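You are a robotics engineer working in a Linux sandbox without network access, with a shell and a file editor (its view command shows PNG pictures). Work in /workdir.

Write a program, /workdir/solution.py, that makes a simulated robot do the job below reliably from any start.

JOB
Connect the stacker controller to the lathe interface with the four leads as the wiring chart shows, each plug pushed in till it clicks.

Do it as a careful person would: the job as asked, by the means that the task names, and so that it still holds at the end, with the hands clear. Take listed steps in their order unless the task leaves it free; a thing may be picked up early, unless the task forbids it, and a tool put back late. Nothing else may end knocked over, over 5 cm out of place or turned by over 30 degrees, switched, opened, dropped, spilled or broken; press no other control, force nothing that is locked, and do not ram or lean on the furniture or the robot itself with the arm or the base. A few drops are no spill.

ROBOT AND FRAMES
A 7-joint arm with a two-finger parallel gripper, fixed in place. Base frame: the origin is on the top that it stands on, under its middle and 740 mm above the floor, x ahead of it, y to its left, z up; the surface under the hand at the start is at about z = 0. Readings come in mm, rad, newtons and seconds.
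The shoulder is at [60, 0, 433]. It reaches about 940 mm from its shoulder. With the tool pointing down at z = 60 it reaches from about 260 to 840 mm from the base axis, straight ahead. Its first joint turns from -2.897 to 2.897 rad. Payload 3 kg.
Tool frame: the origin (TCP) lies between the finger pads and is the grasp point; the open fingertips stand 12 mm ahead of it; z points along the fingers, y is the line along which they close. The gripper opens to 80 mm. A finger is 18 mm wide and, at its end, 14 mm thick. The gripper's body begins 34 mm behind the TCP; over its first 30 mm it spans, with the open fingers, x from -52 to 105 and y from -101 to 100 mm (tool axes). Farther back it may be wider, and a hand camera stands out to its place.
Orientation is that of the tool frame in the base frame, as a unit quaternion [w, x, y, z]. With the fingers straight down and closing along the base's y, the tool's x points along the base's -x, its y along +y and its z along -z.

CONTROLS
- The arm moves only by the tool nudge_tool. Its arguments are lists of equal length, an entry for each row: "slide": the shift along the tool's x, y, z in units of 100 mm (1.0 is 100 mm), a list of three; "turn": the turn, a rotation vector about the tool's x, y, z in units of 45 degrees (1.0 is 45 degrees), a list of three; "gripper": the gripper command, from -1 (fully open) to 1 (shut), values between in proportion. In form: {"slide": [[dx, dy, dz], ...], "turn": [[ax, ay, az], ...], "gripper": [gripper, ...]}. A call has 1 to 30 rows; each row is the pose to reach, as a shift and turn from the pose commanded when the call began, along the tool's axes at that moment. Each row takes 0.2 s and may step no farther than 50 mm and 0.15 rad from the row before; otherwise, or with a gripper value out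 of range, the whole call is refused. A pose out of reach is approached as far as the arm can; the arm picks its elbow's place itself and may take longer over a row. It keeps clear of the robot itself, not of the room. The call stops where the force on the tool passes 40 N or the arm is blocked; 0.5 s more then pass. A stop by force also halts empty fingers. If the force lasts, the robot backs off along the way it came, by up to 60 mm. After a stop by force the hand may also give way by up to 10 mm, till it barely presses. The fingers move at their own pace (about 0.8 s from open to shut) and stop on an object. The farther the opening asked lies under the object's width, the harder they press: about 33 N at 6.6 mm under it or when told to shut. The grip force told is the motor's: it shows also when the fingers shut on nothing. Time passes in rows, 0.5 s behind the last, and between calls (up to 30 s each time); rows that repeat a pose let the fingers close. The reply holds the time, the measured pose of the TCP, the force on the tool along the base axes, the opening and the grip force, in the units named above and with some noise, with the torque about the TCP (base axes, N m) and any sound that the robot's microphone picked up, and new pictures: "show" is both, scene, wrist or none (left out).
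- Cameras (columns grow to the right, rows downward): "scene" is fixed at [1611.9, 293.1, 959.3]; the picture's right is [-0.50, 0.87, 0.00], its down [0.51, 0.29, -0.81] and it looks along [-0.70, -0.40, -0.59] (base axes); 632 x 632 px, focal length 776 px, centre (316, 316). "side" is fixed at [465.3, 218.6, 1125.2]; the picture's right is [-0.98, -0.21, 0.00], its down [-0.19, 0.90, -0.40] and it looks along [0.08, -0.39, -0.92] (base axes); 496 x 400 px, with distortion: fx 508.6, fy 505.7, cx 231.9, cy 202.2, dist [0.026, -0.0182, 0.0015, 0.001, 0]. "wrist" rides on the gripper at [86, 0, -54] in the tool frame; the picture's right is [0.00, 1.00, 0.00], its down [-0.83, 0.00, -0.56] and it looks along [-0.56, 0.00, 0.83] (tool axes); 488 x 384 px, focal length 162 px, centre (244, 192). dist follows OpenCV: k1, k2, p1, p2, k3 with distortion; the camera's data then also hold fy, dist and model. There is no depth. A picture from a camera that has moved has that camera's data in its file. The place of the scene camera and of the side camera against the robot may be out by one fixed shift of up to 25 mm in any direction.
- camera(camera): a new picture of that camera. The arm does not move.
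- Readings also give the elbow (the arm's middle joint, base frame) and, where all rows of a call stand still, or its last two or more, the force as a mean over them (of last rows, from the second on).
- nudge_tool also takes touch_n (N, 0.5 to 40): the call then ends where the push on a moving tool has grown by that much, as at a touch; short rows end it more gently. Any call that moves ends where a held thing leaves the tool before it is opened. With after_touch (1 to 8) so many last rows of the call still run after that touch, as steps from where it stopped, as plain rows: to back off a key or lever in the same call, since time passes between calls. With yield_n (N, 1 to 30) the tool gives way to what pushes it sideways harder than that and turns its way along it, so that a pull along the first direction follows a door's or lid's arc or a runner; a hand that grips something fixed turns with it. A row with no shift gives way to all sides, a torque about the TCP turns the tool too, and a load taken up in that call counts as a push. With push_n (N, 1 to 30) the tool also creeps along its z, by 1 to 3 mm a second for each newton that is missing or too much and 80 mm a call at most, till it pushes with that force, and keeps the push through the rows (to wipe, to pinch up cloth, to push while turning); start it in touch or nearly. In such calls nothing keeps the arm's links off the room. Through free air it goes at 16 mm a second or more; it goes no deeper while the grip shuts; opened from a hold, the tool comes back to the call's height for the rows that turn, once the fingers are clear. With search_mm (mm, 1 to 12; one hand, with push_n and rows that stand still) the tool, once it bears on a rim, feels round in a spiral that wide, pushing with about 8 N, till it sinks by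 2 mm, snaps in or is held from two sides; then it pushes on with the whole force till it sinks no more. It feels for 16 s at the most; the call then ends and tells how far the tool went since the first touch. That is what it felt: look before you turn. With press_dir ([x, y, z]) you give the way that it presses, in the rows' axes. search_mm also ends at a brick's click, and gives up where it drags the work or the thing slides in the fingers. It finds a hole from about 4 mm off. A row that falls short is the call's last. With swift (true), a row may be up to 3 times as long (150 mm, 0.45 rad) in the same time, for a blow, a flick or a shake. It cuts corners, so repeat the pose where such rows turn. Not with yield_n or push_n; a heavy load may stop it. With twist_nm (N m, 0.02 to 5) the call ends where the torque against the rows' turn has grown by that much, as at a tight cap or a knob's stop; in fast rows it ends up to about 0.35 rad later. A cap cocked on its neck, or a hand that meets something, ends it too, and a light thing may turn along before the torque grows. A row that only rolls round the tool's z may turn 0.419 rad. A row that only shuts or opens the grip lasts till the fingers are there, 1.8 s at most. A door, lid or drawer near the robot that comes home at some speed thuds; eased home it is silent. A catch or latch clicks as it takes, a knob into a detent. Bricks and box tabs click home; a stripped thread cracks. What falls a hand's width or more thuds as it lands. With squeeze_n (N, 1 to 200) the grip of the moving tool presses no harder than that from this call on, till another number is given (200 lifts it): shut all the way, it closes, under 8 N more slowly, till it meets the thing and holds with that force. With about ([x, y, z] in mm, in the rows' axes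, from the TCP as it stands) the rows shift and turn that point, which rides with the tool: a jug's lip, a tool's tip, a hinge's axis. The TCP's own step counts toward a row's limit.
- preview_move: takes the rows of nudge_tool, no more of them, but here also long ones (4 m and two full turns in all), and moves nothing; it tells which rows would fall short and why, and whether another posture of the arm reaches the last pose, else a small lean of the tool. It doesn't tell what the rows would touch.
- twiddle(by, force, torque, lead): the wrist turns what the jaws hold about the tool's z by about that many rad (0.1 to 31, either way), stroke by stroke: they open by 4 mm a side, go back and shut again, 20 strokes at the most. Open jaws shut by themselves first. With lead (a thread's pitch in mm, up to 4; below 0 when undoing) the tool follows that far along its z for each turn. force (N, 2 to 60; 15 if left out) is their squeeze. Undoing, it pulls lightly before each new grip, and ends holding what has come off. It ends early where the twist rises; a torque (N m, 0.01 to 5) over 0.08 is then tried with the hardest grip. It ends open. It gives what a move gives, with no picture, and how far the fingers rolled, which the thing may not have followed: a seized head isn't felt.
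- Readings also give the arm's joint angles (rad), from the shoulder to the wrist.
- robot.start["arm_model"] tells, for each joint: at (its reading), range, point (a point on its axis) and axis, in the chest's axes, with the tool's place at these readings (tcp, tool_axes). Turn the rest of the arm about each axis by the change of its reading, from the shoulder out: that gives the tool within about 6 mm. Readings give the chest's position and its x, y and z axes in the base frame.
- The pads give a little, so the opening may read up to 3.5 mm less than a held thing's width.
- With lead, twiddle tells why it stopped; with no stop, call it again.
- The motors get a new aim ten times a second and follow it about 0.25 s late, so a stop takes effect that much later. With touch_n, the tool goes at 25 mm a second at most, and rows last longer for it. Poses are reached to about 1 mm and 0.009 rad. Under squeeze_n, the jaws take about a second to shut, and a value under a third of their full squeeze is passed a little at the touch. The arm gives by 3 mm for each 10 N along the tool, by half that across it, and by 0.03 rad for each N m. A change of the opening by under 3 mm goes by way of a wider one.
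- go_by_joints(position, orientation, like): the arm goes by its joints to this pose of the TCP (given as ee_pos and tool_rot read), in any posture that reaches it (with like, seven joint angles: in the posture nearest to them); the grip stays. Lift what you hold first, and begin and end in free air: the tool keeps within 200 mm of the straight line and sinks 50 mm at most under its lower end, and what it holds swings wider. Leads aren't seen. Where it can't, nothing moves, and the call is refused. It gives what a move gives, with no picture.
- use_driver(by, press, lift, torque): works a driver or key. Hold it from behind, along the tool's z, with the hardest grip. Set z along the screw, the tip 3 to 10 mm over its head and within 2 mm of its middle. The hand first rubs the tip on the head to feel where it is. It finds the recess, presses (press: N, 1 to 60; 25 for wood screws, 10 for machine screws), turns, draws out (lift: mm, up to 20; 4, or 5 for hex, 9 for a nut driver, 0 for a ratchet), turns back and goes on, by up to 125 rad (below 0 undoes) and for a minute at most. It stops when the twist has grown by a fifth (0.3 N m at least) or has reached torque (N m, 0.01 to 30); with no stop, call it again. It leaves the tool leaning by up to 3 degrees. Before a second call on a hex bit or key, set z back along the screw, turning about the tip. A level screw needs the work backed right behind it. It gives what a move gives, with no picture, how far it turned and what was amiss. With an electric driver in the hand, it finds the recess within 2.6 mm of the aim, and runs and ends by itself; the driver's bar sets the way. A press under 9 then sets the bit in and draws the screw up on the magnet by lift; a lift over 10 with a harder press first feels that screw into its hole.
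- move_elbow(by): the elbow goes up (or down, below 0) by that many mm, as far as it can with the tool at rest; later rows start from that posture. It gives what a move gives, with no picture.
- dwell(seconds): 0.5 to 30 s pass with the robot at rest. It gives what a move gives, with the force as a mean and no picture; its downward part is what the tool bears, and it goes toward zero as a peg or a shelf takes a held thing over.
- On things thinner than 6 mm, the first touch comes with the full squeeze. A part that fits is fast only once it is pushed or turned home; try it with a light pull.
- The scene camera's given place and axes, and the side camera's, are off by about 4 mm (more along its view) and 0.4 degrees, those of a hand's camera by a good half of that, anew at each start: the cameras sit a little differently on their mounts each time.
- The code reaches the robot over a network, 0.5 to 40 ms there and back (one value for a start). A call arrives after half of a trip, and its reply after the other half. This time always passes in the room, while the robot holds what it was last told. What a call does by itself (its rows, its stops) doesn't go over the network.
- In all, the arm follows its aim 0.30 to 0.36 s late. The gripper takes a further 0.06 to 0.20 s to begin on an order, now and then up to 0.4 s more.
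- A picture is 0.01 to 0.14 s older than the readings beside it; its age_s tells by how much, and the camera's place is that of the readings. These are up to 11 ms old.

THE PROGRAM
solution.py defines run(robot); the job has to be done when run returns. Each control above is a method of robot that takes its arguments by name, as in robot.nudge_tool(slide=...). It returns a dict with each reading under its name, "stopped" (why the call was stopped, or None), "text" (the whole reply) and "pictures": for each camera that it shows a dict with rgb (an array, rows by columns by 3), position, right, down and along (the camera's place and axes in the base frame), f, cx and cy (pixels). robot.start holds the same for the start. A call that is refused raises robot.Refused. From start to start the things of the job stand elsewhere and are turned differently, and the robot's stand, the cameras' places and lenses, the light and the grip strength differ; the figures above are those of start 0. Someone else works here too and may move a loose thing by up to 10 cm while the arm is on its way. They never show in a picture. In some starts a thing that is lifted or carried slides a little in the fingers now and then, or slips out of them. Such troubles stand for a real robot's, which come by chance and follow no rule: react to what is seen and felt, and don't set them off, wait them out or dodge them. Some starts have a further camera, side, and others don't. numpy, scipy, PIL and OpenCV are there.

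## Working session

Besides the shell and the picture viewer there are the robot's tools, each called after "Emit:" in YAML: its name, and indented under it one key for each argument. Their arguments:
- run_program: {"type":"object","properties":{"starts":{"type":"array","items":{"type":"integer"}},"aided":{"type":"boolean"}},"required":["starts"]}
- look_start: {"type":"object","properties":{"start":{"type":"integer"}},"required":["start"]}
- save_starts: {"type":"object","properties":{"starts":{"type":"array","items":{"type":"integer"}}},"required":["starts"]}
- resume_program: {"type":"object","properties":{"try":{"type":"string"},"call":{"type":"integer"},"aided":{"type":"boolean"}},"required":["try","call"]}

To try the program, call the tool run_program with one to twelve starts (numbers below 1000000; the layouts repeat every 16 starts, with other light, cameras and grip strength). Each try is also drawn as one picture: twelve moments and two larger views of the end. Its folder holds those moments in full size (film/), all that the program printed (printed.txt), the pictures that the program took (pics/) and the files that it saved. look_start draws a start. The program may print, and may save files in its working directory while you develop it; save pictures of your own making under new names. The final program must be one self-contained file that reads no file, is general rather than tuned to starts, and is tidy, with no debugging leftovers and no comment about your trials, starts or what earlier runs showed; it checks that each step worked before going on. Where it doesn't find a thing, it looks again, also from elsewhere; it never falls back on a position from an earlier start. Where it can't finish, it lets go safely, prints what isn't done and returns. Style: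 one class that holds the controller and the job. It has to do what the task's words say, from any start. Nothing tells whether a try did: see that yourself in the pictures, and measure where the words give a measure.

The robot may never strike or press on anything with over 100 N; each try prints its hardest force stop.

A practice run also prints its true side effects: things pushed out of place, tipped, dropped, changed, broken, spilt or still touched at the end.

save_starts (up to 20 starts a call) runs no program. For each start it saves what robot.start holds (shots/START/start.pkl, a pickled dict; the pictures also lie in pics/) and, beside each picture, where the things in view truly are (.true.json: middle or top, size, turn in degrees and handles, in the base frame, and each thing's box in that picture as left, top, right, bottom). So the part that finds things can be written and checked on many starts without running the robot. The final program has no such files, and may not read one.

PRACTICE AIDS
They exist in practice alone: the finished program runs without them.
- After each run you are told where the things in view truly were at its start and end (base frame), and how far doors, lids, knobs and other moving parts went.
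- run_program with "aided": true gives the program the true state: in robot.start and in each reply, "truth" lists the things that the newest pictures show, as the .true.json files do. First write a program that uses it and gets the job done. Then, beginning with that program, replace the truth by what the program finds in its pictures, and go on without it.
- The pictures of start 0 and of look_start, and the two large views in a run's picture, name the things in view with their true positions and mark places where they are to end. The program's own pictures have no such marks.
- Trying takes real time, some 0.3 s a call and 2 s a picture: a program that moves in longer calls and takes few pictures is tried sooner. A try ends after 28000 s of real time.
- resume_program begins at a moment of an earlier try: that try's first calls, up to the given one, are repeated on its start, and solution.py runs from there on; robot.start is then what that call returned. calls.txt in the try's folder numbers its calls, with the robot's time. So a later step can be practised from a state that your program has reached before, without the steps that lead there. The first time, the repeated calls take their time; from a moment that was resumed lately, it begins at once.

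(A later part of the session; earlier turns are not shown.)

```bash
cd /workdir && cat src/b_box.py src/c_chart.py src/d_leads.py
```

```text
# ---------------------------------------------------------------- boxes and sockets

SOCKET_Z, SOCKET_PITCH = 50.0, 50.0
SOCKET_STEPS = np.arange(4) - 1.5
BOX_WIDTH, BOX_DEPTH, BOX_HEIGHT = 226.0, 100.0, 100.0


def log_grey(view):
    return np.log(view.rgb.astype(np.float32).mean(axis=2) + 10)


def box_across(box):
    """The direction in which someone facing the box reads."""
    return level(box.facing + np.pi / 2)


def sockets_of(box):
    return box.middle + SOCKET_STEPS[:, None] * box.pitch * box_across(box)


def socket_scores(view, points, across):
    """How much each point looks like a dark hole in a ring on an upright face."""
    grey = log_grey(view)

    def circle(radius):
        angles = np.arange(8) * np.pi / 4
        return np.sort([sample(view, grey, points + radius * (np.cos(a) * across + np.sin(a) * UP), np.nan)
                        for a in angles], axis=0)

    hole = circle(2.5).mean(axis=0)
    return np.clip(np.nan_to_num(np.minimum(circle(7.5)[1], circle(13.5)[3]) - hole), 0, 0.5)


def find_socket_rows(views, middle, facing):
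    """Rows of four sockets on faces turned roughly this way, the clearest first."""
    step, across = 1.5, level(facing + np.pi / 2)
    grid = plane_grid(at_height(middle, SOCKET_Z), across, level(facing), 960, 600, step)
    angles = np.radians(np.arange(-24, 25, 2))
    best = np.zeros((len(angles),) + grid.shape[:2], np.float32)
    for view in views:
        scores = cv2.dilate(socket_scores(view, grid, across), np.ones((3, 3)))
        for i, angle in enumerate(angles):
            shifts = np.outer(SOCKET_STEPS, [np.sin(angle), -np.cos(angle)]) * SOCKET_PITCH / step
            four = np.sort([ndimage.shift(scores, s.round(), order=0) for s in shifts], axis=0)
            best[i] = np.maximum(best[i], np.sqrt(four[0] * four.mean(axis=0)))
    rows = []
    for _ in range(2):
        i, r, c = np.unravel_index(best.argmax(), best.shape)
        if best[i, r, c] < 0.1:
            break
        rows.append(Record(middle=grid[r, c].copy(), facing=facing + angles[i], pitch=SOCKET_PITCH,
                           score=best[i, r, c]))
        best[:, np.linalg.norm(grid - grid[r, c], axis=2) < BOX_WIDTH - 10] = 0
    return rows


def locate_socket(view, guess, across, reach):
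    """The pixel of the socket's middle within reach of the guess, or None."""
    step, half = 0.4, 12.0
    grid = plane_grid(guess, across, -UP, 2 * (half + reach), 2 * (half + reach), step)
    patch = sample(view, log_grey(view), grid, np.nan)
    if np.isnan(patch).any():
        return None
    radius = np.linalg.norm(plane_grid(0 * UP, across, UP, 2 * half, 2 * half, step), axis=2)
    hole, ring = np.clip(5.4 - radius, 0, 1), np.clip(radius - 5.4, 0, 1) * np.clip(9 - radius, 0, 1)
    kernel = (ring / ring.sum() - hole / hole.sum()).astype(np.float32)
    contrast = ndimage.gaussian_filter(cv2.matchTemplate(patch, kernel, cv2.TM_CCORR), 1)
    r, c = np.unravel_index(contrast.argmax(), contrast.shape)
    if contrast[r, c] < 0.2 or not (0 < r < len(contrast) - 1 and 0 < c < len(contrast) - 1):
        return None

    def peak(a, b, d):
        return (a - d) / (2 * (a - 2 * b + d))

    right = (c + peak(*contrast[r, c - 1:c + 2])) * step - reach
    down = (r + peak(*contrast[r - 1:r + 2, c])) * step - reach
    return project(view, guess + right * across - down * UP)


def remounted(view, mount):
    """The view with the camera shifted and turned, in its own axes, by the mount's error."""
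    return Record(**{**vars(view), 'place': view.place + view.axes @ mount[:3],
                     'axes': view.axes @ Rotation.from_rotvec(mount[3:]).as_matrix()})


def fit_boxes(views, boxes):
    """Fits the boxes' places and the hand camera's mount to the sockets seen in these views."""
    def unpack(x):
        return x[:6], [Record(middle=b[:3], facing=b[3], pitch=b[4]) for b in x[6:].reshape(-1, 5)]

    def misses(x):
        mount, fitted = unpack(x)
        cameras = [remounted(view, mount) for view in views]
        holes = [sockets_of(box) for box in fitted]
        off = [(project(cameras[v], holes[b][k]) - pixel) / 0.3 for v, b, k, pixel in seen]
        priors = [mount[:3] / 5, mount[3:] / 0.008, [(box.middle[2] - SOCKET_Z) / 0.5 for box in fitted],
                  [(box.pitch - SOCKET_PITCH) / 0.2 for box in fitted]]
        return np.concatenate(off + priors)

    x = np.concatenate([np.zeros(6)] + [[*box.middle, box.facing, box.pitch] for box in boxes])
    for reach in (14.0, 6.0, 3.2):
        mount, fitted = unpack(x)
        seen = []
        for v, view in enumerate(views):
            camera = remounted(view, mount)
            for b, box in enumerate(fitted):
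                for k, hole in enumerate(sockets_of(box)):
                    sight = camera.place - hole
                    if np.linalg.norm(sight) < 260 and unit(sight) @ level(box.facing) > 0.4:
                        pixel = locate_socket(camera, hole, box_across(box), reach)
                        if pixel is not None:
                            seen.append((v, b, k, pixel))
        if any(sum(s[1] == b for s in seen) < 6 for b in range(len(boxes))):
            return None
        x = least_squares(misses, x, loss='soft_l1', x_scale='jac').x
    mount, fitted = unpack(x)
    spread = np.median(np.linalg.norm(misses(x)[:2 * len(seen)].reshape(-1, 2), axis=1)) * 0.3
    return Record(mount=mount, boxes=fitted, spread=spread, count=len(seen))


# ---------------------------------------------------------------- the wiring chart

CHART_WIDTH, CHART_LENGTH, CHART_LEAN = 420.0, 297.0, np.radians(26)
CHART_ROWS = (184.0, 136.0, 88.0, 40.0)
CHART_BARS = (-102.0, -78.0, -54.0, 46.0, 64.0, 82.0)
CHART_GAPS = (-122.0, -24.0, 14.0, 104.0)
CHART_WORD = 143.0
LABEL_RISE = 27.0


def chart_axes(facing):
    """The directions to the right and up along the leaning card."""
    return level(facing + np.pi / 2), UP * np.cos(CHART_LEAN) - level(facing) * np.sin(CHART_LEAN)


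def find_chart(view, near, facing):
    """The foot and bearing of a card with four coloured bars, or None."""
    colour = np.minimum(np.max(list(colour_images(view.rgb).values()), axis=0) / 0.7, 1)

    def search(middle, size, step, angles, image):
        feet = plane_grid(middle, level(0), level(np.pi / 2), size, size, step)
        best = Record(score=-1)
        for angle in angles:
            right, up = chart_axes(angle)

            def mean(places, heights):
                return np.mean([sample(view, image, feet + a * right + b * up)
                                for a in places for b in heights], axis=0)

            rows = [mean(CHART_BARS, [b]) - mean(CHART_GAPS, [b]) - mean((-78, 64), (b - 16, b + 16))
                    for b in CHART_ROWS]
            scores = (np.min(rows, axis=0) + np.mean(rows, axis=0)) / 2
            if scores.max() > best.score:
                best = Record(score=scores.max(), facing=angle, foot=feet.reshape(-1, 3)[scores.argmax()])
        return best

    rough = search(at_height(near, 0), 1300, 8, facing + np.radians(np.arange(-40, 41, 5)),
                   cv2.GaussianBlur(colour, (0, 0), 1))
    chart = search(rough.foot, 50, 1.5, rough.facing + np.radians(np.arange(-5, 5.1, 0.5)), colour)
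    return chart if chart.score > 0.4 else None


def word_picture(patch):
    """Light writing on a dark ground, cut to its outline and brought to one size."""
    if np.isnan(patch).any():
        return None
    ink = cv2.morphologyEx(cv2.GaussianBlur(patch, (0, 0), 1), cv2.MORPH_TOPHAT, np.ones((25, 25)))

    def extent(profile, share):
        inked = np.flatnonzero(profile > profile.min() + share * np.ptp(profile))
        return slice(inked[0], inked[-1] + 1)

    rows = extent(ink.mean(axis=1), 0.4)
    word = cv2.resize(ink[rows, extent(ink[rows].mean(axis=0), 0.25)], (72, 20), interpolation=cv2.INTER_AREA)
    word = cv2.GaussianBlur(word, (0, 0), 1.3) - cv2.GaussianBlur(word, (0, 0), 6)
    return unit(word - word.mean())


def word_likeness(first, second):
    if first is None or second is None:
        return 0.0
    return float(cv2.matchTemplate(np.pad(first, ((1, 1), (3, 3))), second, cv2.TM_CCORR).max())


def socket_words(view, box):
    """The word above each socket of the box."""
    grey = np.exp(log_grey(view))
    return [word_picture(sample(view, grey, plane_grid(hole + LABEL_RISE * UP, box_across(box), -UP,
                                                       49, 20, 0.25), np.nan))
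            for hole in sockets_of(box)]


def chart_rows(view, chart):
    """For each row of the chart, how strongly its bar has each colour, and its word."""
    right, up = chart_axes(chart.facing)
    images, grey = colour_images(view.rgb), np.exp(log_grey(view))
    colours, words = [], []
    for b in CHART_ROWS:
        bar = np.array([[chart.foot + a * right + b * up for a in CHART_BARS]])
        colours.append([sample(view, image, bar).mean() for image in images.values()])
        plate = plane_grid(chart.foot + CHART_WORD * right + b * up, right, -up, 90, 28, 0.45)
        words.append(word_picture(sample(view, grey, plate, np.nan)))
    return np.array(colours), words


def best_pairing(scores):
    """The column for each row that gives the highest sum, and its lead over the next best."""
    ranked = sorted(permutations(range(4)), key=lambda order: -scores[range(4), order].sum())
    return ranked[0], scores[range(4), ranked[0]].sum() - scores[range(4), ranked[1]].sum()


# ---------------------------------------------------------------- plugs and leads

# Places along a plug, counted from where its cable enters.
TAPER_END, COLOUR_END, COLLAR_END, PLUG_LENGTH = 10.0, 32.0, 41.0, 53.0
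PLUG_RADIUS, TAIL_RADIUS, CABLE_RADIUS = 7.0, 3.3, 2.25
CABLE_LENGTH = 520.0
MAP_STEP = 2.0


def plug_radius(along):
    return np.interp(along, [0, TAPER_END], [TAIL_RADIUS, PLUG_RADIUS])


def plug_template(angle):
    """Weights that give about 1 on a plug's coloured part lying at this angle in a map."""
    grid = plane_grid(0 * UP, level(0), level(np.pi / 2), 64, 64, MAP_STEP)
    along, aside = grid @ level(angle) + 18, np.abs(grid @ level(angle + np.pi / 2))
    edge = aside - plug_radius(along)
    parts = [(1.0, (along > 3) & (along < 31) & (edge < -0.5)),
             (-0.6, (along > -8) & (along < 31) & (edge > 3) & (aside < 15)),
             (-0.6, (along > 36) & (along < 48) & (aside < 8)),
             (0.25, (along > -12) & (along < 0) & (aside < 3))]
    return sum(weight * part / part.sum() for weight, part in parts).astype(np.float32)


PLUG_ANGLES = np.radians(np.arange(0, 360, 7.5))
PLUG_TEMPLATES = [plug_template(angle) for angle in PLUG_ANGLES]


def find_plugs(top, grid):
    """Plugs in one colour's map of the table, as rear end, direction and score."""
    top = np.minimum(top / 0.75, 1)
    thick = cv2.GaussianBlur(top, (0, 0), 4.5 / MAP_STEP)
    padded = np.pad(top, 24)
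    turn = bearing(grid[0, 1] - grid[0, 0])
    plugs = []
    for _ in range(8):
        r, c = np.unravel_index(thick.argmax(), thick.shape)
        if thick[r, c] < 0.45:
            break
        scores = np.array([cv2.matchTemplate(padded[r:r + 49, c:c + 49], template, cv2.TM_CCORR)
                           for template in PLUG_TEMPLATES])
        i, dr, dc = np.unravel_index(scores.argmax(), scores.shape)
        middle = grid[np.clip(r + dr - 8, 0, len(grid) - 1), np.clip(c + dc - 8, 0, grid.shape[1] - 1)]
        axis = level(PLUG_ANGLES[i] + turn)
        if scores.max() > 0.62:
            plugs.append(Record(rear=middle - 18 * axis, axis=axis, score=scores.max()))
        cv2.circle(thick, (int(c), int(r)), int(18 / MAP_STEP), 0, -1)
    return plugs


def plug_middle(plug):
    return plug.rear + 18 * plug.axis


def distinct(plugs):
    """The plugs without second sightings of the same one, the clearest first."""
    kept = []
    for plug in sorted(plugs, key=lambda p: -p.score):
        if all(np.linalg.norm(plug_middle(plug) - plug_middle(other)) > 24 for other in kept):
            kept.append(plug)
    return kept


def outline_points(plug, eye):
    """Points on the outline of a plug's coloured part as seen from the eye, and their outward steps."""
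    sight = eye - plug_middle(plug)
    toward = unit(sight - (sight @ plug.axis) * plug.axis)
    aside = np.cross(plug.axis, toward)
    along = np.r_[2.5:8.6:1.5, 12:29.1:1.5]
    sides = [(plug.rear + s * plug.axis + sign * plug_radius(s) * aside, sign * aside)
             for s in along for sign in (1, -1)]
    front = [(plug.rear + COLOUR_END * plug.axis + PLUG_RADIUS * (np.cos(a) * toward + np.sin(a) * aside),
              plug.axis) for a in np.radians(np.linspace(-50, 50, 11))]
    return np.array(sides + front).transpose(1, 0, 2)


def tint_image(view, colour):
    """The colour's share of each pixel, in proportion to how much of the pixel it covers."""
    rgb = view.rgb.astype(np.float32)
    hue = COLOURS[colour][0]
    return (0.866 * (rgb[..., 0] - rgb[..., 1]) * np.cos(hue)
            + ((rgb[..., 0] + rgb[..., 1]) / 2 - rgb[..., 2]) * np.sin(hue)).astype(np.float32)


def fit_plug(views, colour, guess, slack):
    """Fits a plug to its colour's outline. Slack holds how far it may be from the guess:
    along, aside and up in mm, and in yaw and pitch. Returns None where the outline isn't there."""
    aside = unit(np.cross(UP, guess.axis))
    frame = np.array([guess.axis, aside, np.cross(guess.axis, aside)])
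    tints = [tint_image(view, colour) for view in views]

    def moved(x):
        axis = unit(np.array([1, x[3], x[4]]) @ frame)
        return Record(rear=plug_middle(guess) + x[:3] @ frame - 18 * axis, axis=axis)

    def edges(view, tint, plug, reach):
        points, steps = outline_points(plug, view.place)
        offsets = np.arange(-reach, reach + 0.01, 0.1)
        profile = sample(view, tint, points[:, None] + offsets[:, None] * steps[:, None])
        fall = -ndimage.gaussian_filter1d(profile, 5, axis=1, order=1, mode='nearest')
        index = fall.argmax(axis=1)
        good = (fall.max(axis=1) > max(0.25 * np.median(fall.max(axis=1)), 0.2)) & (abs(offsets[index]) < reach - 0.5)
        pixels = project(view, points + offsets[index, None] * steps)
        normals = project(view, points + steps) - project(view, points)
        return pixels, normals / np.linalg.norm(normals, axis=1, keepdims=True) * good[:, None]

    def misses(x):
        off = [((project(view, outline_points(moved(x), view.place)[0]) - pixels) * normals).sum(axis=1) / 0.4
               for view, (pixels, normals) in zip(views, seen)]
        return np.concatenate(off + [x / np.asarray(slack)])

    x = np.zeros(5)
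    for reach in (6.0, 4.0, 2.5):
        seen = [edges(view, tint, moved(x), reach) for view, tint in zip(views, tints)]
        x = least_squares(misses, x, loss='cauchy', x_scale=slack).x
    agrees = (np.abs(misses(x)[:-5]) < 2.5) & np.concatenate([normals.any(axis=1) for _, normals in seen])
    plug = moved(x)
    plug.score = agrees.mean()
    return plug if plug.score > 0.55 else None


def trace_cable(top, grid, start, end):
    """The cable's line in its colour's map from start to end, or as far as it shows with no end."""
    rows, columns = top.shape
    cost = 1 / (0.02 + np.minimum(cv2.GaussianBlur(top, (0, 0), 0.8) / 0.45, 1) ** 2)
    cost, index = cost.ravel(), np.arange(top.size).reshape(rows, columns)
    pairs = [(index[:, :-1], index[:, 1:], 1), (index[:-1], index[1:], 1),
             (index[:-1, :-1], index[1:, 1:], 1.41), (index[:-1, 1:], index[1:, :-1], 1.41)]
    a, b = (np.concatenate([pair[i].ravel() for pair in pairs]) for i in (0, 1))
    length = np.concatenate([np.full(pair[0].size, pair[2]) for pair in pairs])
    graph = sparse.csr_matrix(((cost[a] + cost[b]) / 2 * length, (a, b)), shape=(top.size,) * 2)
    points = grid.reshape(-1, 3)

    def nearest(point):
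        return np.linalg.norm(points[:, :2] - point[:2], axis=1).argmin()

    total, before = sparse.csgraph.dijkstra(graph, False, nearest(start), return_predecessors=True)
    if end is None:
        away = np.linalg.norm(points - start, axis=1)
        node = np.where(top.ravel() > 0.3, away - 0.1 * MAP_STEP * total, -np.inf).argmax()
    else:
        node = nearest(end)
    path = []
    while node >= 0:
        path.append(points[node])
        node = before[node]
    return ndimage.gaussian_filter1d(np.array(path[::-1]), 2, axis=0, mode='nearest')


def resample(line, count):
    run = np.r_[0, np.cumsum(np.linalg.norm(np.diff(line, axis=0), axis=1))]
    return np.column_stack([np.interp(np.linspace(0, run[-1], count), run, c) for c in line.T])
```

```bash
cd /workdir && cat src/e_room.py src/e_sarm.py src/f_plan.py; cat tmp/dbg.py tmp/env.py tmp/main_x.py tmp/maps.py tmp/pics.py tmp/t_layouts.py
```

```text
# ---------------------------------------------------------------- poses, and the room that the hand needs
# A pose is [x, y, z, heading, lean]: the TCP, the bearing of the hand's camera side, and
# how far the fingers lean that way from straight down.

WRIST_MIDDLE, WRIST_SWING = np.radians(228), np.radians(160)
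ROW_TURN = 0.11


def make_pose(point, z, heading, lean):
    """The pose over a point, with the heading counted in the way that the wrist can turn to it."""
    middle = bearing(point - SHOULDER) + WRIST_MIDDLE
    return np.stack(np.broadcast_arrays(point[..., 0], point[..., 1], z, middle + wrap(heading - middle), lean), -1)


def shifted(pose, ahead=0.0, up=0.0, left=0.0):
    step = ahead * level(pose[3]) + left * level(pose[3] + np.pi / 2) + up * UP
    return pose + np.r_[step, 0, 0]


def raised(pose, z):
    return np.r_[pose[:2], max(pose[2], z), pose[3:]]


def tool_axes(pose):
    ahead, lean = level(pose[..., 3]), pose[..., 4:]
    x = ahead * np.cos(lean) + UP * np.sin(lean)
    z = ahead * np.sin(lean) - UP * np.cos(lean)
    return np.stack([x, np.cross(z, x), z], axis=-1)


def line(start, goal, step, bulge=0.0):
    """Rows that lead from start to goal, bowed away from the robot by bulge."""
    way = goal - start
    count = max((np.linalg.norm(way[:3]) + np.pi * bulge) / step, np.linalg.norm(way[3:]) / ROW_TURN)
    shares = np.linspace(0, 1, int(count) + 2)[1:, None]
    rows = start + shares * way
    rows[:, :3] += bulge * np.sin(np.pi * shares) * level(bearing((start + goal)[:3] / 2 - SHOULDER))
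    return rows


def shell_points(*ranges):
    """Points on the surface of a block, given as (from, to, count) along each axis."""
    points = np.stack(np.meshgrid(*[np.linspace(*r) for r in ranges]), axis=-1).reshape(-1, 3)
    return points[((points == points.min(axis=0)) | (points == points.max(axis=0))).any(axis=1)]


HAND_POINTS = np.vstack([shell_points((-9, 9, 2), (-28, 28, 5), (-24, 12, 3)),
                         shell_points((-31, 31, 4), (-101, 101, 13), (-100, -34, 3)),
                         shell_points((-52, -40, 2), (-20, 20, 3), (-95, -45, 2)),
                         shell_points((50, 99, 3), (-22, 22, 3), (-90, -46, 2)),
                         shell_points((-55, 55, 3), (-55, 55, 3), (-260, -130, 3))])


def block(corner, axes, size):
    """An obstacle that spans size along the three axes from its corner."""
    axes, half = np.column_stack(axes), np.array(size) / 2
    return Record(middle=corner + axes @ half, axes=axes, half=half)


def upright_block(foot, facing, depth, width, height):
    """An obstacle behind the middle of its front lower edge; with a depth below 0, before it."""
    across = level(facing + np.pi / 2)
    return block(foot - across * width / 2, [-np.sign(depth) * level(facing), across, UP], [abs(depth), width, height])


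ROBOT_BLOCKS = [block(np.array([-160, -130, 0]), np.eye(3), [320, 350, 100]),
                block(np.array([-110, -90, 0]), np.eye(3), [250, 180, 520])]


def distance_to(points, obstacles):
    """How far the points are from the nearest obstacle; below 0 inside one."""
    nearest = np.full(points.shape[:-1], np.inf)
    for obstacle in obstacles:
        out = np.abs((points - obstacle.middle) @ obstacle.axes) - obstacle.half
        nearest = np.minimum(nearest, np.linalg.norm(np.maximum(out, 0), axis=-1) + np.minimum(out.max(axis=-1), 0))
    return nearest


def hand_clearance(places, axes, obstacles):
    return distance_to(places[..., None, :] + HAND_POINTS @ np.swapaxes(axes, -1, -2), obstacles).min(axis=-1)


def clearance(poses, obstacles):
    return hand_clearance(poses[..., :3], tool_axes(poses), obstacles)


def reach_margin(poses):
    """Roughly how far the poses lie inside the arm's reach and the wrist's swing."""
    z = tool_axes(poses)[..., 2]
    to_shoulder = SHOULDER - (poses[..., :3] - 210 * z)
    along = (to_shoulder * z).sum(axis=-1)
    span = np.hypot(np.sqrt((to_shoulder ** 2).sum(axis=-1) - along ** 2) - 88, along)
    swing = np.abs(poses[..., 3] - bearing(poses[..., :3] - SHOULDER) - WRIST_MIDDLE)
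    return np.min([span - 205, 705 - span, 200 * (WRIST_SWING - swing)], axis=0)


def hidden(eye, points, obstacles):
    """Which points the obstacles hide from the eye."""
    found = np.zeros(points.shape[:-1], bool)
    for obstacle in obstacles:
        start, way = (eye - obstacle.middle) @ obstacle.axes, (points - eye) @ obstacle.axes + 1e-9
        first, second = (-obstacle.half - 4 - start) / way, (obstacle.half + 4 - start) / way
        enter, leave = np.minimum(first, second).max(axis=-1), np.maximum(first, second).min(axis=-1)
        found |= (enter < leave) & (enter < 1) & (leave > 0)
    return found


# ---------------------------------------------------------------- the arm's postures

def arm_of(start):
    """The arm's joint axes and tool, in the base frame, at the readings of the start."""
    model, chest, origin = start['arm_model'], np.array(start['chest axes']), np.array(start['chest position'])
    axes = np.array(model['axis']) @ chest
    return Record(at=np.array(model['at']), limits=np.transpose(model['range']),
                  points=np.array(model['point']) @ chest + origin, axes=axes / np.linalg.norm(axes, axis=1)[:, None],
                  tcp=model['tcp'] @ chest + origin, tool=(model['tool_axes'] @ chest).T)


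def forward(arm, joints):
    """The tool's place, its axes and the Jacobian (in m and rad) at these joint angles."""
    turn, shift, points, axes = np.eye(3), np.zeros(3), [], []
    for point, axis, own in zip(arm.points, arm.axes, Rotation.from_rotvec(arm.axes * (joints - arm.at)[:, None]).as_matrix()):
        points.append(turn @ point + shift)
        axes.append(turn @ axis)
        turn = turn @ own
        shift = points[-1] - turn @ point
    place = turn @ arm.tcp + shift
    return place, turn @ arm.tool, np.vstack([np.cross(axes, place - points).T / 1000, np.transpose(axes)])


def step_toward(arm, joints, pose, count, weights=1.0):
    """Least-motion steps of the joints toward the pose. Also tells whether they get there."""
    axes = tool_axes(pose)
    for _ in range(count):
        place, tool, jacobian = forward(arm, joints)
        miss = np.r_[(pose[:3] - place) / 1000, Rotation.from_matrix(axes @ tool.T).as_rotvec()]
        jacobian = jacobian * weights
        step = jacobian.T @ np.linalg.solve(jacobian @ jacobian.T + 1e-5 * np.eye(6), miss)
        joints = joints + step / max(1, np.abs(step).max() / 0.4)
        if np.abs(step).max() < 0.02:
            return joints, True
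    return joints, False


def ease_along(arm, joints, rows):
    """How far the joints stay from their ends, from sudden swings and from a flat elbow along the rows."""
    ease = 1.0
    for row in rows:
        before, (joints, arrived) = joints, step_toward(arm, joints, row, 5)
        ease = min(ease, *(joints - arm.limits[0]), *(arm.limits[1] - joints), joints[3] - 0.5,
                   0.45 - np.abs(joints - before).max(), 1.1 - abs(joints[2]), 1 if arrived else -1)
        if ease < 0:
            break
    return ease


def best_posture(arm, rows):
    """The joint angles at the first row from which all the rows are easiest to follow, or None."""
    azimuth, best = bearing(rows[0, :3] - SHOULDER), (0, None)
    for swivel in (0.3, 0.0, 0.6, -0.3, -0.6):
        for roll in (0.0, -1.5, 1.5):
            seed = [azimuth - 0.6 * swivel, 0.5, swivel, 2.2, roll, 0.7, np.pi + azimuth - rows[0, 3] - 0.8 * roll]
            joints, arrived = step_toward(arm, np.array(seed), rows[0], 25, np.arange(7) != 2)
            ease = ease_along(arm, joints, rows) if arrived else 0
            if ease > 0.17:
                return joints
            best = max(best, (ease, joints), key=lambda option: option[0])
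    return best[1] if best[0] > 0.02 else None


# ---------------------------------------------------------------- planning

LEAN = np.radians(22)
GRIP_AT = 20.0
JAW_WIDTH = 28.0
LINK = 20.0
ZONE_ALONG, ZONE_OUT = 450.0, 420.0
FINGER_PRINT = np.array([(ahead, left) for ahead in (-8, 3, 14) for left in np.linspace(-28, 28, 9)])
NOSE_PRINT = np.array([(ahead, left) for ahead in (22, 31) for left in (-5, 5)])


def table_grasp(point, heading, lean):
    """The pose over a point with the fingertips just above the table."""
    return make_pose(point, 12 * np.cos(lean) + 9 * np.abs(np.sin(lean)) + 1, heading, lean)


def plug_grasp(plug):
    return table_grasp(plug.rear + GRIP_AT * plug.axis, bearing(plug.axis), LEAN)


def room_for(poses, obstacles):
    return np.minimum(clearance(poses, obstacles) - 5, reach_margin(poses))


def other_leads(tops, grid, colour):
    """The points that the other leads cover in the maps, for looking up."""
    covered = np.max([top for name, top in tops.items() if name != colour], axis=0) > 0.4
    return cKDTree(grid[covered][:, :2])


def gap_to(others, poses, outline):
    """How far the outline under the hand stays from the points of other leads."""
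    ahead, left = level(poses[..., None, 3]), level(poses[..., None, 3] + np.pi / 2)
    points = poses[..., None, :3] + outline[:, :1] * ahead + outline[:, 1:] * left
    return others.query(points[..., :2], distance_upper_bound=60)[0].min(axis=-1).clip(max=60) - 3


def plug_gap(others, poses):
    return gap_to(others, poses, np.vstack([FINGER_PRINT, NOSE_PRINT]))


def lay_chain(lead, seated):
    """Gives the lead a chain of points from one plug's grip to the other's, and the chain's free ends."""
    ends = [at_height(port.hole + 60 * level(port.facing), PLUG_RADIUS) for port in seated]
    ends += [plug.rear for plug in lead.plugs]
    if not ends:
        ends.append(trace_cable(lead.top, lead.grid, lead.grid.reshape(-1, 3)[lead.top.argmax()], None)[-1])
    cable = trace_cable(lead.top, lead.grid, ends[0], ends[1] if len(ends) > 1 else None)
    cable = resample(cable, int(CABLE_LENGTH / LINK) + 1)
    grips = [2 * cable[0] - cable[1], 2 * cable[-1] - cable[-2]]
    for i, plug in enumerate(lead.plugs, len(seated)):
        grips[i] = plug.rear + GRIP_AT * plug.axis
    lead.chain, lead.free_ends = np.vstack([grips[0], cable, grips[1]]), [0, -1][len(seated):]


def dragged(chain, index, targets):
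    """Where the chain of points comes to lie when one of them is drawn to each of the targets."""
    chains = np.repeat(chain[None], len(targets), axis=0)
    links = [(i, i + 1) for i in range(index - 1, -1, -1)] + [(i, i - 1) for i in range(index + 1, len(chain))]
    for share in np.linspace(0, 1, 21)[1:]:
        chains[:, index] = chain[index] + share * (targets - chain[index])
        for follower, leader in links:
            way = chains[:, follower] - chains[:, leader]
            chains[:, follower] = chains[:, leader] + way * LINK / np.maximum(np.linalg.norm(way, axis=1), LINK)[:, None]
    return chains


def end_grasps(chains, end):
    inner = 2 if end == 0 else -3
    return table_grasp(chains[..., end, :], bearing(chains[..., end, :] - chains[..., inner, :]), LEAN)


def awkwardness(chains, lead, bench, obstacles):
    """How badly a lead that lies along each of the chains can be picked up by its free plugs."""
    cost = 0.6 * np.maximum(135 - distance_to(chains, obstacles), 0).mean(axis=-1)
    for end in lead.free_ends:
        grasps = end_grasps(chains, end)
        room = room_for(grasps, obstacles)
        cost += np.clip(45 - room, 0, 120) + 40 * (room < 8) + np.maximum(25 - plug_gap(lead.others, grasps), 0)
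    beyond = np.maximum(np.abs((chains - bench.middle) @ bench.along) - ZONE_ALONG, (chains - bench.middle) @ bench.out - ZONE_OUT)
    return cost + 5 * np.maximum(beyond.max(axis=-1), 0)


def handles(lead, index, obstacles):
    """The grasps that are open at one point of the lead's chain, the roomiest first."""
    chain = lead.chain
    heading = bearing(chain[max(index - 1, 0)] - chain[min(index + 1, len(chain) - 1)])
    poses = np.array([table_grasp(chain[index], heading + turn, lean) for turn in (0, np.pi) for lean in (0.0, LEAN)])
    room = room_for(poses, obstacles)
    usable = (room > 3) & (gap_to(lead.others, poses, FINGER_PRINT) > 2)
    order = np.argsort(-np.minimum(room, 40) + 30 * poses[:, 4])
    return poses[order[usable[order]]]


def plan_shifts(lead, bench, obstacles):
    """Ways to draw a lead to where its free plugs can be picked up, the best first."""
    chain, last = lead.chain, len(lead.chain) - 1
    steps = np.array([d * level(a) for d in (50, 90, 140, 200, 270, 350) for a in np.radians(np.arange(0, 360, 22.5))])
    now = awkwardness(chain, lead, bench, obstacles)
    shifts = []
    for index in [end % len(chain) for end in lead.free_ends] + list(range(5, last - 4, 2)):
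        for grasp in handles(lead, index, obstacles)[:1]:
            targets = chain[index] + steps
            for end in {0, -1} - set(lead.free_ends):
                targets = targets[np.linalg.norm(targets - chain[end], axis=1) < LINK * abs(end % len(chain) - index) - 40]
            if not len(targets):
                continue
            chains = dragged(chain, index, targets)
            turn = 0
            if index in (0, last):
                turn = wrap(end_grasps(chains, -(index > 0))[:, 3] - end_grasps(chain, -(index > 0))[3])
            goals = table_grasp(targets, grasp[3] + turn, grasp[4])
            cost = awkwardness(chains, lead, bench, obstacles) + 0.04 * np.linalg.norm(targets - chain[index], axis=1)
            cost += 1000 * ((room_for(goals, obstacles) < 15) | (np.abs(goals[:, 3] - grasp[3]) > 2.6))
            cost += 2 * np.maximum(6 - gap_to(lead.others, goals, FINGER_PRINT), 0)
            best = cost.argmin()
            if cost[best] < 1000:
                shifts.append(Record(gain=now - cost[best], grasp=grasp, goal=goals[best], index=index))
    return sorted(shifts, key=lambda shift: -shift.gain)


def pose_for_plug(held, tip, axis):
    """The pose that brings the tip of the plug in the hand to a point, level and along the axis."""
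    pose = make_pose(tip, 0, bearing(axis) + np.arcsin(held.axis[1]), np.arctan2(held.axis[2], held.axis[0]))
    pose[:3] = tip - tool_axes(pose) @ (held.rear + PLUG_LENGTH * held.axis)
    return pose


# ======== development harness
import pickle as _pk, time as _time, traceback as _tb
np.set_printoptions(suppress=True, precision=1, linewidth=250, legacy='1.25')
_LOG = []
_F = None
def LOG(*a):
    global _F
    if _F is None: _F = open('log.txt', 'w')
    print(*a, file=_F); _F.flush()
class Spy:
    def __init__(s, r): s.r = r; s.start = r.start; s.Refused = r.Refused; s.n = 0; _LOG.append(('start', {}, r.start))
    def __getattr__(s, name):
        f = getattr(s.r, name)
        def g(**k):
            s.n += 1
            try: o = f(**k)
            except Exception as e:
                LOG('   #%d' % s.n, name, 'EXC', e); raise
            _LOG.append((name, k, o))
            opts = {a: b for a, b in k.items() if a not in ('slide', 'turn', 'gripper', 'position', 'orientation')}
            if 'like' in opts: opts['like'] = np.round(opts['like'], 1).tolist()
            if 'ee_pos' in o:
                LOG('   #%d' % s.n, name[:5], len(k.get('slide', [])), opts or '', 't', o['t'], o['ee_pos'], 'F', o['ft_force'], 'w', o['opening'], 'j', np.round(o['joint angles'], 1), o.get('heard') or '', (o['stopped'] or '')[:70])
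            elif name == 'camera': LOG('   #%d' % s.n, name, 'pic', len(_LOG) - 1)
            elif 'every row is in reach' not in o['text']: LOG('   #%d' % s.n, name, o['text'][:300].replace('\n', ' | '))
            return o
        return g
def _fmt(v):
    if isinstance(v, Record):
        return '{' + ' '.join(f'{k}={_fmt(x)}' for k, x in vars(v).items() if k not in ('rgb', 'points', 'axes', 'centre', 'f', 'top', 'grid', 'others', 'chain', 'ports')) + '}'
    if isinstance(v, np.ndarray):
        if v.size == 5: return str(np.r_[v[:3], np.degrees(v[3:])])
        if v.size == 3 and abs(np.linalg.norm(v) - 1) < 1e-6: return '<%.1f,%.1f>' % (np.degrees(bearing(v)), np.degrees(np.arcsin(v[2])))
        return str(v) if v.size < 17 else f'arr{v.shape}'
    if isinstance(v, (float, np.floating)): return '%.2f' % v
    if isinstance(v, (list, tuple)): return '[' + ', '.join(_fmt(x) for x in v[:8]) + ']'
    if isinstance(v, dict): return '{' + ', '.join(f'{k}:{_fmt(x)}' for k, x in v.items()) + '}'
    return str(v)
def _spy(f, name, args=False):
    def g(*a, **k):
        if args: LOG('>', name, _fmt([x for x in a if not isinstance(x, Wirer)])[:500])
        t = _time.process_time()
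        try: r = f(*a, **k)
        except Setback as e:
            LOG('!', name, e); raise
        LOG('=', name, _fmt(r)[:900], '(%.1fs)' % (_time.process_time() - t)); return r
    return g
for _n in 'find_work_area find_chart find_socket_rows fit_boxes fit_plug best_pairing plan_shifts'.split():
    if _n in globals(): globals()[_n] = _spy(globals()[_n], _n)
for _n in 'connect shift pick_up insert put_down recover see_leads read_chart check_seats inspect press_home'.split():
    if hasattr(Wirer, _n): setattr(Wirer, _n, _spy(getattr(Wirer, _n), _n, True))
for _n in 'depth_in push_force'.split(): setattr(Wirer, _n, _spy(getattr(Wirer, _n), _n))
_mh = Wirer.measure_held
def _mh2(s, *a, **k):
    r = _mh(s, *a, **k); h = s.held; T = tool_axes(np.array([0, 0, 0, 0, LEAN]))
    LOG('  HELD tip', np.round(T @ (h.rear + 53 * h.axis), 2).tolist(), 'rear', np.round(T @ h.rear, 2).tolist()); return r
Wirer.measure_held = _mh2
def _dump():
    for _, _, o in _LOG:
        for p in o.get('pictures', {}).values():
            if isinstance(p['rgb'], np.ndarray) and p['rgb'].ndim == 3: p['rgb'] = cv2.imencode('.png', p['rgb'])[1].tobytes()
    _pk.dump(_LOG, open('log.pkl', 'wb'))
def run(robot):
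    t = _time.time(); w = Wirer(Spy(robot))
    try: main(w)
    except Exception:
        LOG(_tb.format_exc()); print(_tb.format_exc()[-200:])
    _pk.dump({k: v for k, v in vars(w).items() if k not in ('robot', 'reply')}, open('state.pkl', 'wb'))
    _dump(); print('real %.0f' % (_time.time() - t), 'calls', w.robot.n)
import sys,pickle,time,glob,json,re; sys.path[:0]=['/workdir/tmp']
from util import load,truth,pk
exec(''.join(open(f).read() for f in sorted(glob.glob('/workdir/src/[a-z]_*.py'))))
np.set_printoptions(suppress=True,precision=2,linewidth=200,legacy='1.25')
def loadlog(run):
    L=pickle.load(open(f'/workdir/runs/{run}/log.pkl','rb'))
    return L,Record(**pickle.load(open(f'/workdir/runs/{run}/state.pkl','rb')))
def pic(L,i,mount=np.zeros(6),cam='wrist'):
    p=dict(L[i][2]['pictures'][cam])
    if isinstance(p['rgb'],bytes): p['rgb']=cv2.imdecode(np.frombuffer(p['rgb'],np.uint8),1)
    v=make_view(p)
    return remounted(v,mount) if cam=='wrist' else v
def grid_of(ims,cols):
    h=max(i.shape[0] for i in ims); w=max(i.shape[1] for i in ims); rows=-(-len(ims)//cols); c=np.zeros((rows*h,cols*w,3),np.uint8)
    for n,i in enumerate(ims): c[n//cols*h:n//cols*h+i.shape[0],n%cols*w:n%cols*w+i.shape[1]]=i
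    return c
def save(im,f='/workdir/tmp/m.png'): cv2.imwrite(f,np.ascontiguousarray(im[:,:,::-1]))
def snap(w):
    w.robot.camera(camera='scene'); w.robot.camera(camera='wrist')
def main(w):
    w.survey(); b=w.bench
    uv=lambda p:np.array([(p[:3]-b.middle)@b.along,(p[:3]-b.middle)@b.out]).round()
    at=lambda u,v:b.middle+u*b.along+v*b.out
    leads={l.colour:l for l in w.see_leads()}
    x=round(w.robot.start['ee_pos'][0])
    obs=w.obstacles()
    cands=[]
    for l in leads.values():
        if len(l.plugs)<2: continue
        r=[room_for(plug_grasp(p),obs) for p in l.plugs]; i=int(np.argmax(r))
        if r[i]>0 and r[1-i]<-10: cands.append((uv(l.plugs[1-i].rear)[1],l,l.plugs[i],l.plugs[1-i]))
    _,l,p,free=min(cands,key=lambda c:c[0]); LOG('choose',l.colour,uv(p.rear),uv(free.rear))
    near=uv(p.rear)[0]<0
    port=[q for q in l.ports if q.side==('lathe' if near else 'stacker')][0]
    w.pick_up(l.colour,p)
    g=w.pose.copy(); top=at(np.clip(uv(free.rear)[0],-150,150),120)
    rows=np.array([np.r_[g[:2]+(top[:2]-g[:2])*f**1.5,g[2]+(620-g[2])*f,g[3:]] for f in np.linspace(0,1,41)[1:]])
    LOG('ease',ease_along(w.arm,w.joints,rows))
    w.follow(rows[:20]); snap(w); w.follow(rows[20:],hold=2); snap(w)
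    P=at(230,200) if near else at(-130,260)
    goal=pose_for_plug(w.held,port.hole+60*b.out,-b.out); goal[2]=100
    way=unit(at_height(goal,0)-P)
    over=np.r_[(P+60*way)[:2],620,g[3:]]
    w.move(over,20,hold=5); snap(w)
    rows=np.array([np.r_[over[:2]+(goal[:2]-over[:2])*f,620+(100-620)*f**1.3,g[3]+(goal[3]-g[3])*f**2,g[4]] for f in np.linspace(0,1,41)[1:]])
    LOG('ease',ease_along(w.arm,w.joints,rows))
    w.follow(rows[:20]); snap(w); w.follow(rows[20:]); snap(w)
    try: w.insert(port)
    except Setback as e: print(e); w.recover()
    w.robot.camera(camera='scene')
    l={l.colour:l for l in w.see_leads()}[l.colour]
    print(l.colour,'aim',uv(P),np.degrees(bearing(-way)-bearing(b.along)).round(),'got',[(uv(p.rear+53*p.axis),np.degrees(bearing(p.axis)-bearing(b.along)).round()) for p in l.plugs])
    try: w.connect(l,l.plugs[0],l.ports[0])
    except Setback as e: print(e); w.recover()
    w.robot.camera(camera='scene'); w.see_leads()
exec(open('/workdir/tmp/env.py').read())
run=sys.argv[1]; L,S=loadlog(run); txt=open(f'/workdir/runs/{run}/log.txt').read()
b=S.bench; n=np.cross(UP,b.along); step=2.5
grid=plane_grid(b.middle+230*b.out+5*UP,b.along,-n,1200,720,step)
px=lambda q:(int(((np.r_[q[:2],0]-grid[0,0])@b.along)/step),int(((np.r_[q[:2],0]-grid[0,0])@-n)/step))
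ims=[]
parts=txt.split('> see_leads')[1:]
for k,part in enumerate(parts):
    ids=[int(x) for x in re.findall(r'camera pic (\d+)',part.split('= see_leads')[0])]
    if len(ids)<2: continue
    V=[pic(L,i,S.mount) for i in ids[:2]]; d=[np.linalg.norm(grid-v.place,axis=2) for v in V]
    im=np.where((d[0]<d[1])[...,None],sample(V[0],V[0].rgb,grid),sample(V[1],V[1].rgb,grid)).copy()
    m=re.search(r'> shift .*?grasp=\[([^\]]*)\] goal=\[([^\]]*)\]',part) or re.search(r'plan_shifts \[.*?grasp=\[([^\]]*)\] goal=\[([^\]]*)\]',part)
    if m:
        g,h=[np.array(x.split(),float) for x in m.groups()]; cv2.arrowedLine(im,px(g),px(h),(255,255,255),1,tipLength=.1)
    act=re.findall(r'^> (connect|shift) \[\{colour=(\w+)',part,re.M); err=re.findall(r'^! \w+ (.*)',part,re.M)
    cv2.putText(im,f'{k} #{ids[0]} {" ".join(act[0]) if act else ""} {err[0][:32] if err else ""}',(3,12),0,.42,(255,255,0),1); ims.append(im)
a,z=(int(sys.argv[2]),int(sys.argv[3])) if len(sys.argv)>2 else (0,12)
save(grid_of(ims[a:z],3))
exec(open('/workdir/tmp/env.py').read())
# pics.py run scale cols idx[@l,t,r,b] ...   idx may be run:idx
run=sys.argv[1]; k=float(sys.argv[2]); cols=int(sys.argv[3]); ims=[]; cache={}
for a in sys.argv[4:]:
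    crop=None; r=run
    if '@' in a: a,c=a.split('@'); crop=list(map(int,c.split(',')))
    if ':' in a: r,a=a.split(':')
    if r not in cache: cache[r]=loadlog(r)[0]
    L=cache[r]; cam=list(L[int(a)][2]['pictures'])[0]; im=pic(L,int(a),cam=cam).rgb
    if crop: im=im[crop[1]:crop[3],crop[0]:crop[2]]
    kk=k*(0.62 if cam=='scene' and not crop else 1)
    im=cv2.resize(im,None,fx=kk,fy=kk,interpolation=cv2.INTER_CUBIC if kk>1 else cv2.INTER_AREA); cv2.putText(im,f'{r[4:]} #{a}',(3,14),0,.45,(255,255,0),1); ims.append(im)
save(grid_of(ims,cols))
exec(open('/workdir/tmp/env.py').read())
ims=[]
for s in range(16):
    run=f'011_start{s}' if s in (0,1,7,8,10,11,12,13,14,15) else f'010_start{s}'
    if s==9: continue
    L,S=loadlog(run); b=S.bench; n=np.cross(UP,b.along); step=2.5
    w=Wirer.__new__(Wirer); w.__dict__.update(vars(S)); obs=w.obstacles()
    grid=plane_grid(b.middle+120*b.out+5*UP-50*b.along,b.along,-n,1180,560,step)
    px=lambda q:(int(((np.r_[q[:2],0]-grid[0,0])@b.along)/step),int(((np.r_[q[:2],0]-grid[0,0])@-n)/step))
    ids=[i for i,x in enumerate(L) if x[0]=='camera'][-2:]
    V=[pic(L,i,S.mount) for i in ids]; d=[np.linalg.norm(grid-v.place,axis=2) for v in V]
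    im=np.where((d[0]<d[1])[...,None],sample(V[0],V[0].rgb,grid),sample(V[1],V[1].rgb,grid)).copy()
    im[distance_to(grid,obs)<0]=(90,70,70)
    for l in S.leads:
        for p in l.plugs:
            g=plug_grasp(p); c,r=clearance(g,obs),reach_margin(g)
            if min(c,r)<15: cv2.putText(im,f'c{c:.0f}' if c<r else f'r{r:.0f}',px(p.rear+55*p.axis-20*b.along),0,.42,(255,255,255),1)
    cv2.putText(im,f'{s}',(3,14),0,.5,(255,255,0),1); ims.append(im)
save(grid_of(ims,3))
```

```bash
cd /workdir && python3 tmp/t_layouts.py && ls runs | tail -40
```

```text
006_start0
006_start1
006_start10
006_start13
006_start7
006_start8
007_start0
007_start1
007_start10
007_start13
007_start7
007_start8
008_start0
008_start13
008_start7
009_start0
009_start7
010_start0
010_start1
010_start2
010_start3
010_start4
010_start5
010_start6
010_start7
011_start0
011_start1
011_start10
011_start11
011_start12
011_start13
011_start14
011_start15
011_start7
011_start8
011_start9
012_start0
012_start1
012_start14
012_start3
```

View /workdir/tmp/m.png

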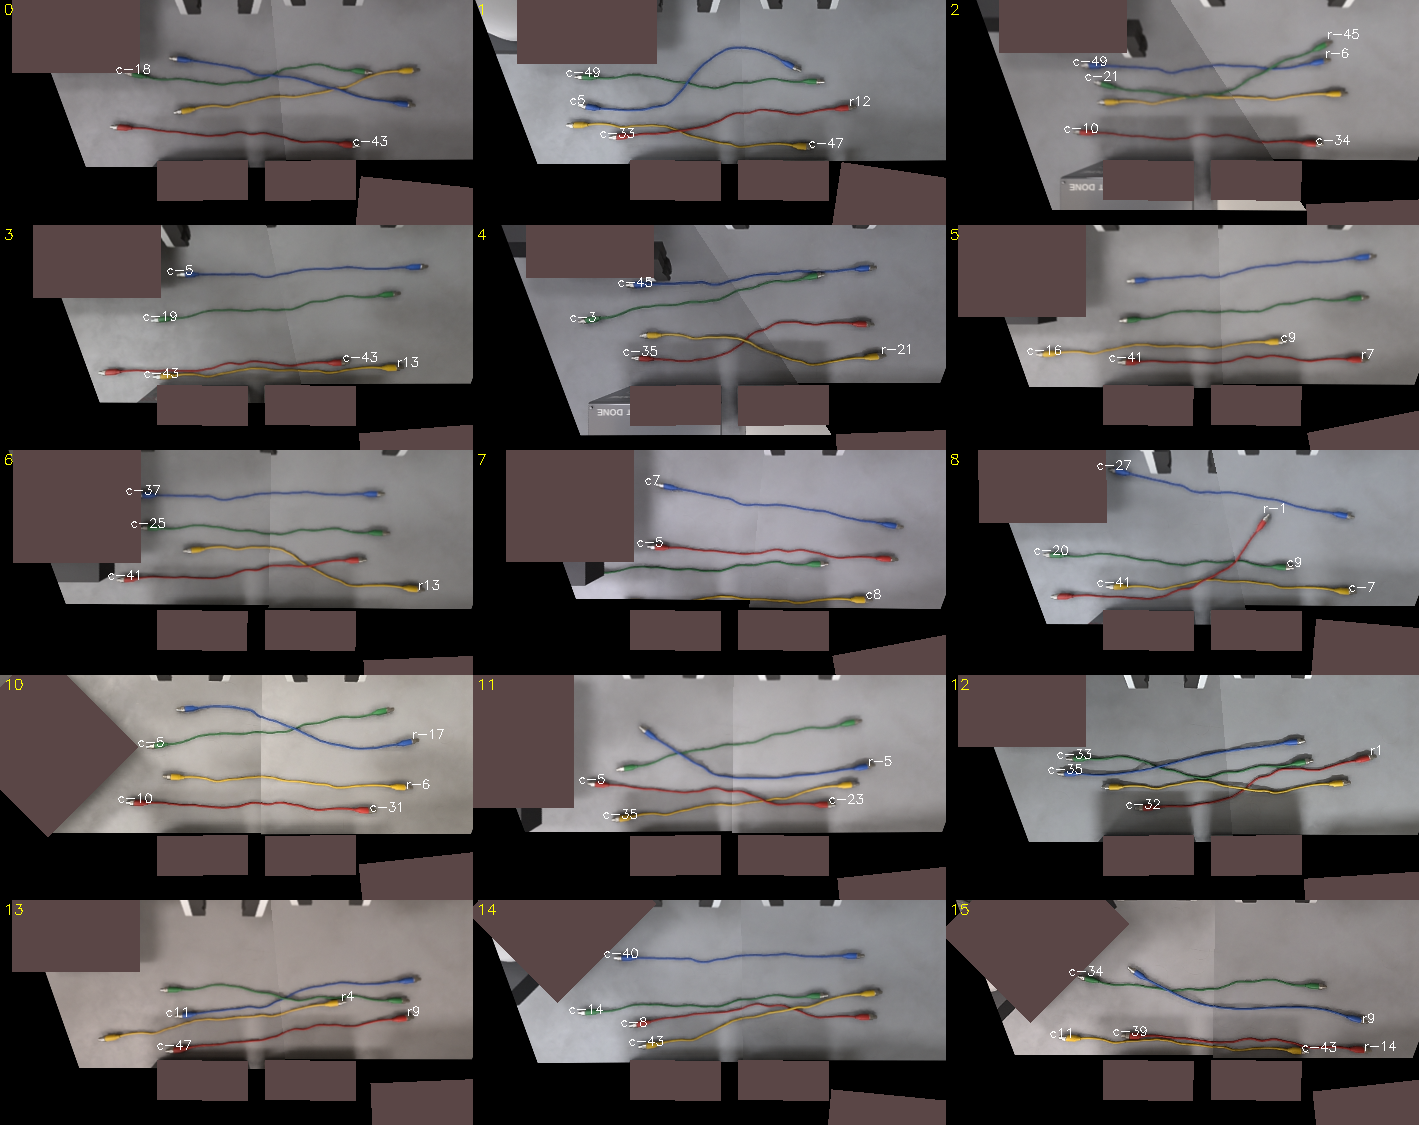

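View /workdir/start0/pics/000_scene.png

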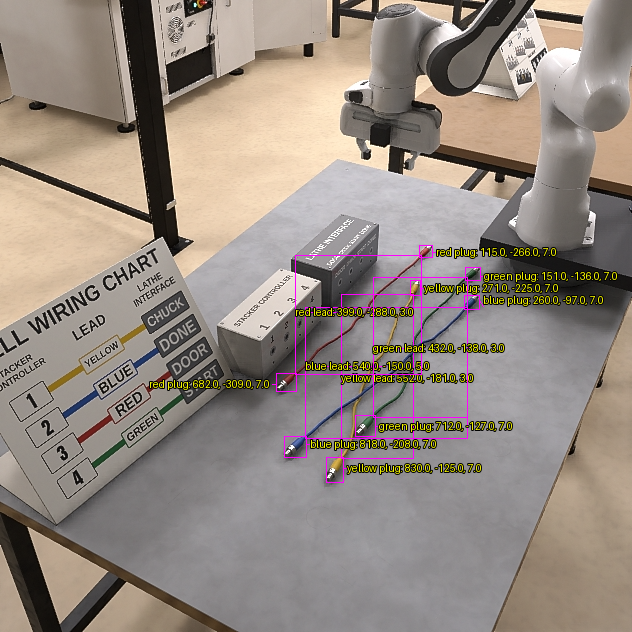

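```bash
cd /workdir && python3 tmp/pics.py 012_start0 1.15 3 34 37 40 43 46 57 012_start1:39 012_start1:42 012_start1:45 012_start1:48 012_start1:51 012_start1:62; grep -v "^   #" runs/012_start0/log.txt | cut -c1-260 | tail -22
```

```text
> see_leads []
! see_leads no clear way to where the hand has to go
Traceback (most recent call last):
  File "solution.py", line 1271, in run
    try: main(w)
         ~~~~^^^
  File "solution.py", line 1309, in main
    l={l.colour:l for l in w.see_leads()}[l.colour]
                           ~~~~~~~~~~~^^
  File "solution.py", line 1249, in g
    try: r = f(*a, **k)
             ~^^^^^^^^^
  File "solution.py", line 1036, in see_leads
    views = [self.look_down(place, 220, bearing(-bench.out), 20) for place in places]
             ~~~~~~~~~~~~~~^^^^^^^^^^^^^^^^^^^^^^^^^^^^^^^^^^^^^
  File "solution.py", line 930, in look_down
    self.travel([make_pose(point + d * out, z, heading, np.radians(lean)) for d in (0, 40, -40, 80, -80, 130, 190)])
    ~~~~~~~~~~~^^^^^^^^^^^^^^^^^^^^^^^^^^^^^^^^^^^^^^^^^^^^^^^^^^^^^^^^^^^^^^^^^^^^^^^^^^^^^^^^^^^^^^^^^^^^^^^^^^^^^
  File "solution.py", line 916, in travel
    raise Setback('no clear way to where the hand has to go')
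<run_path>.Setback: no clear way to where the hand has to go
```

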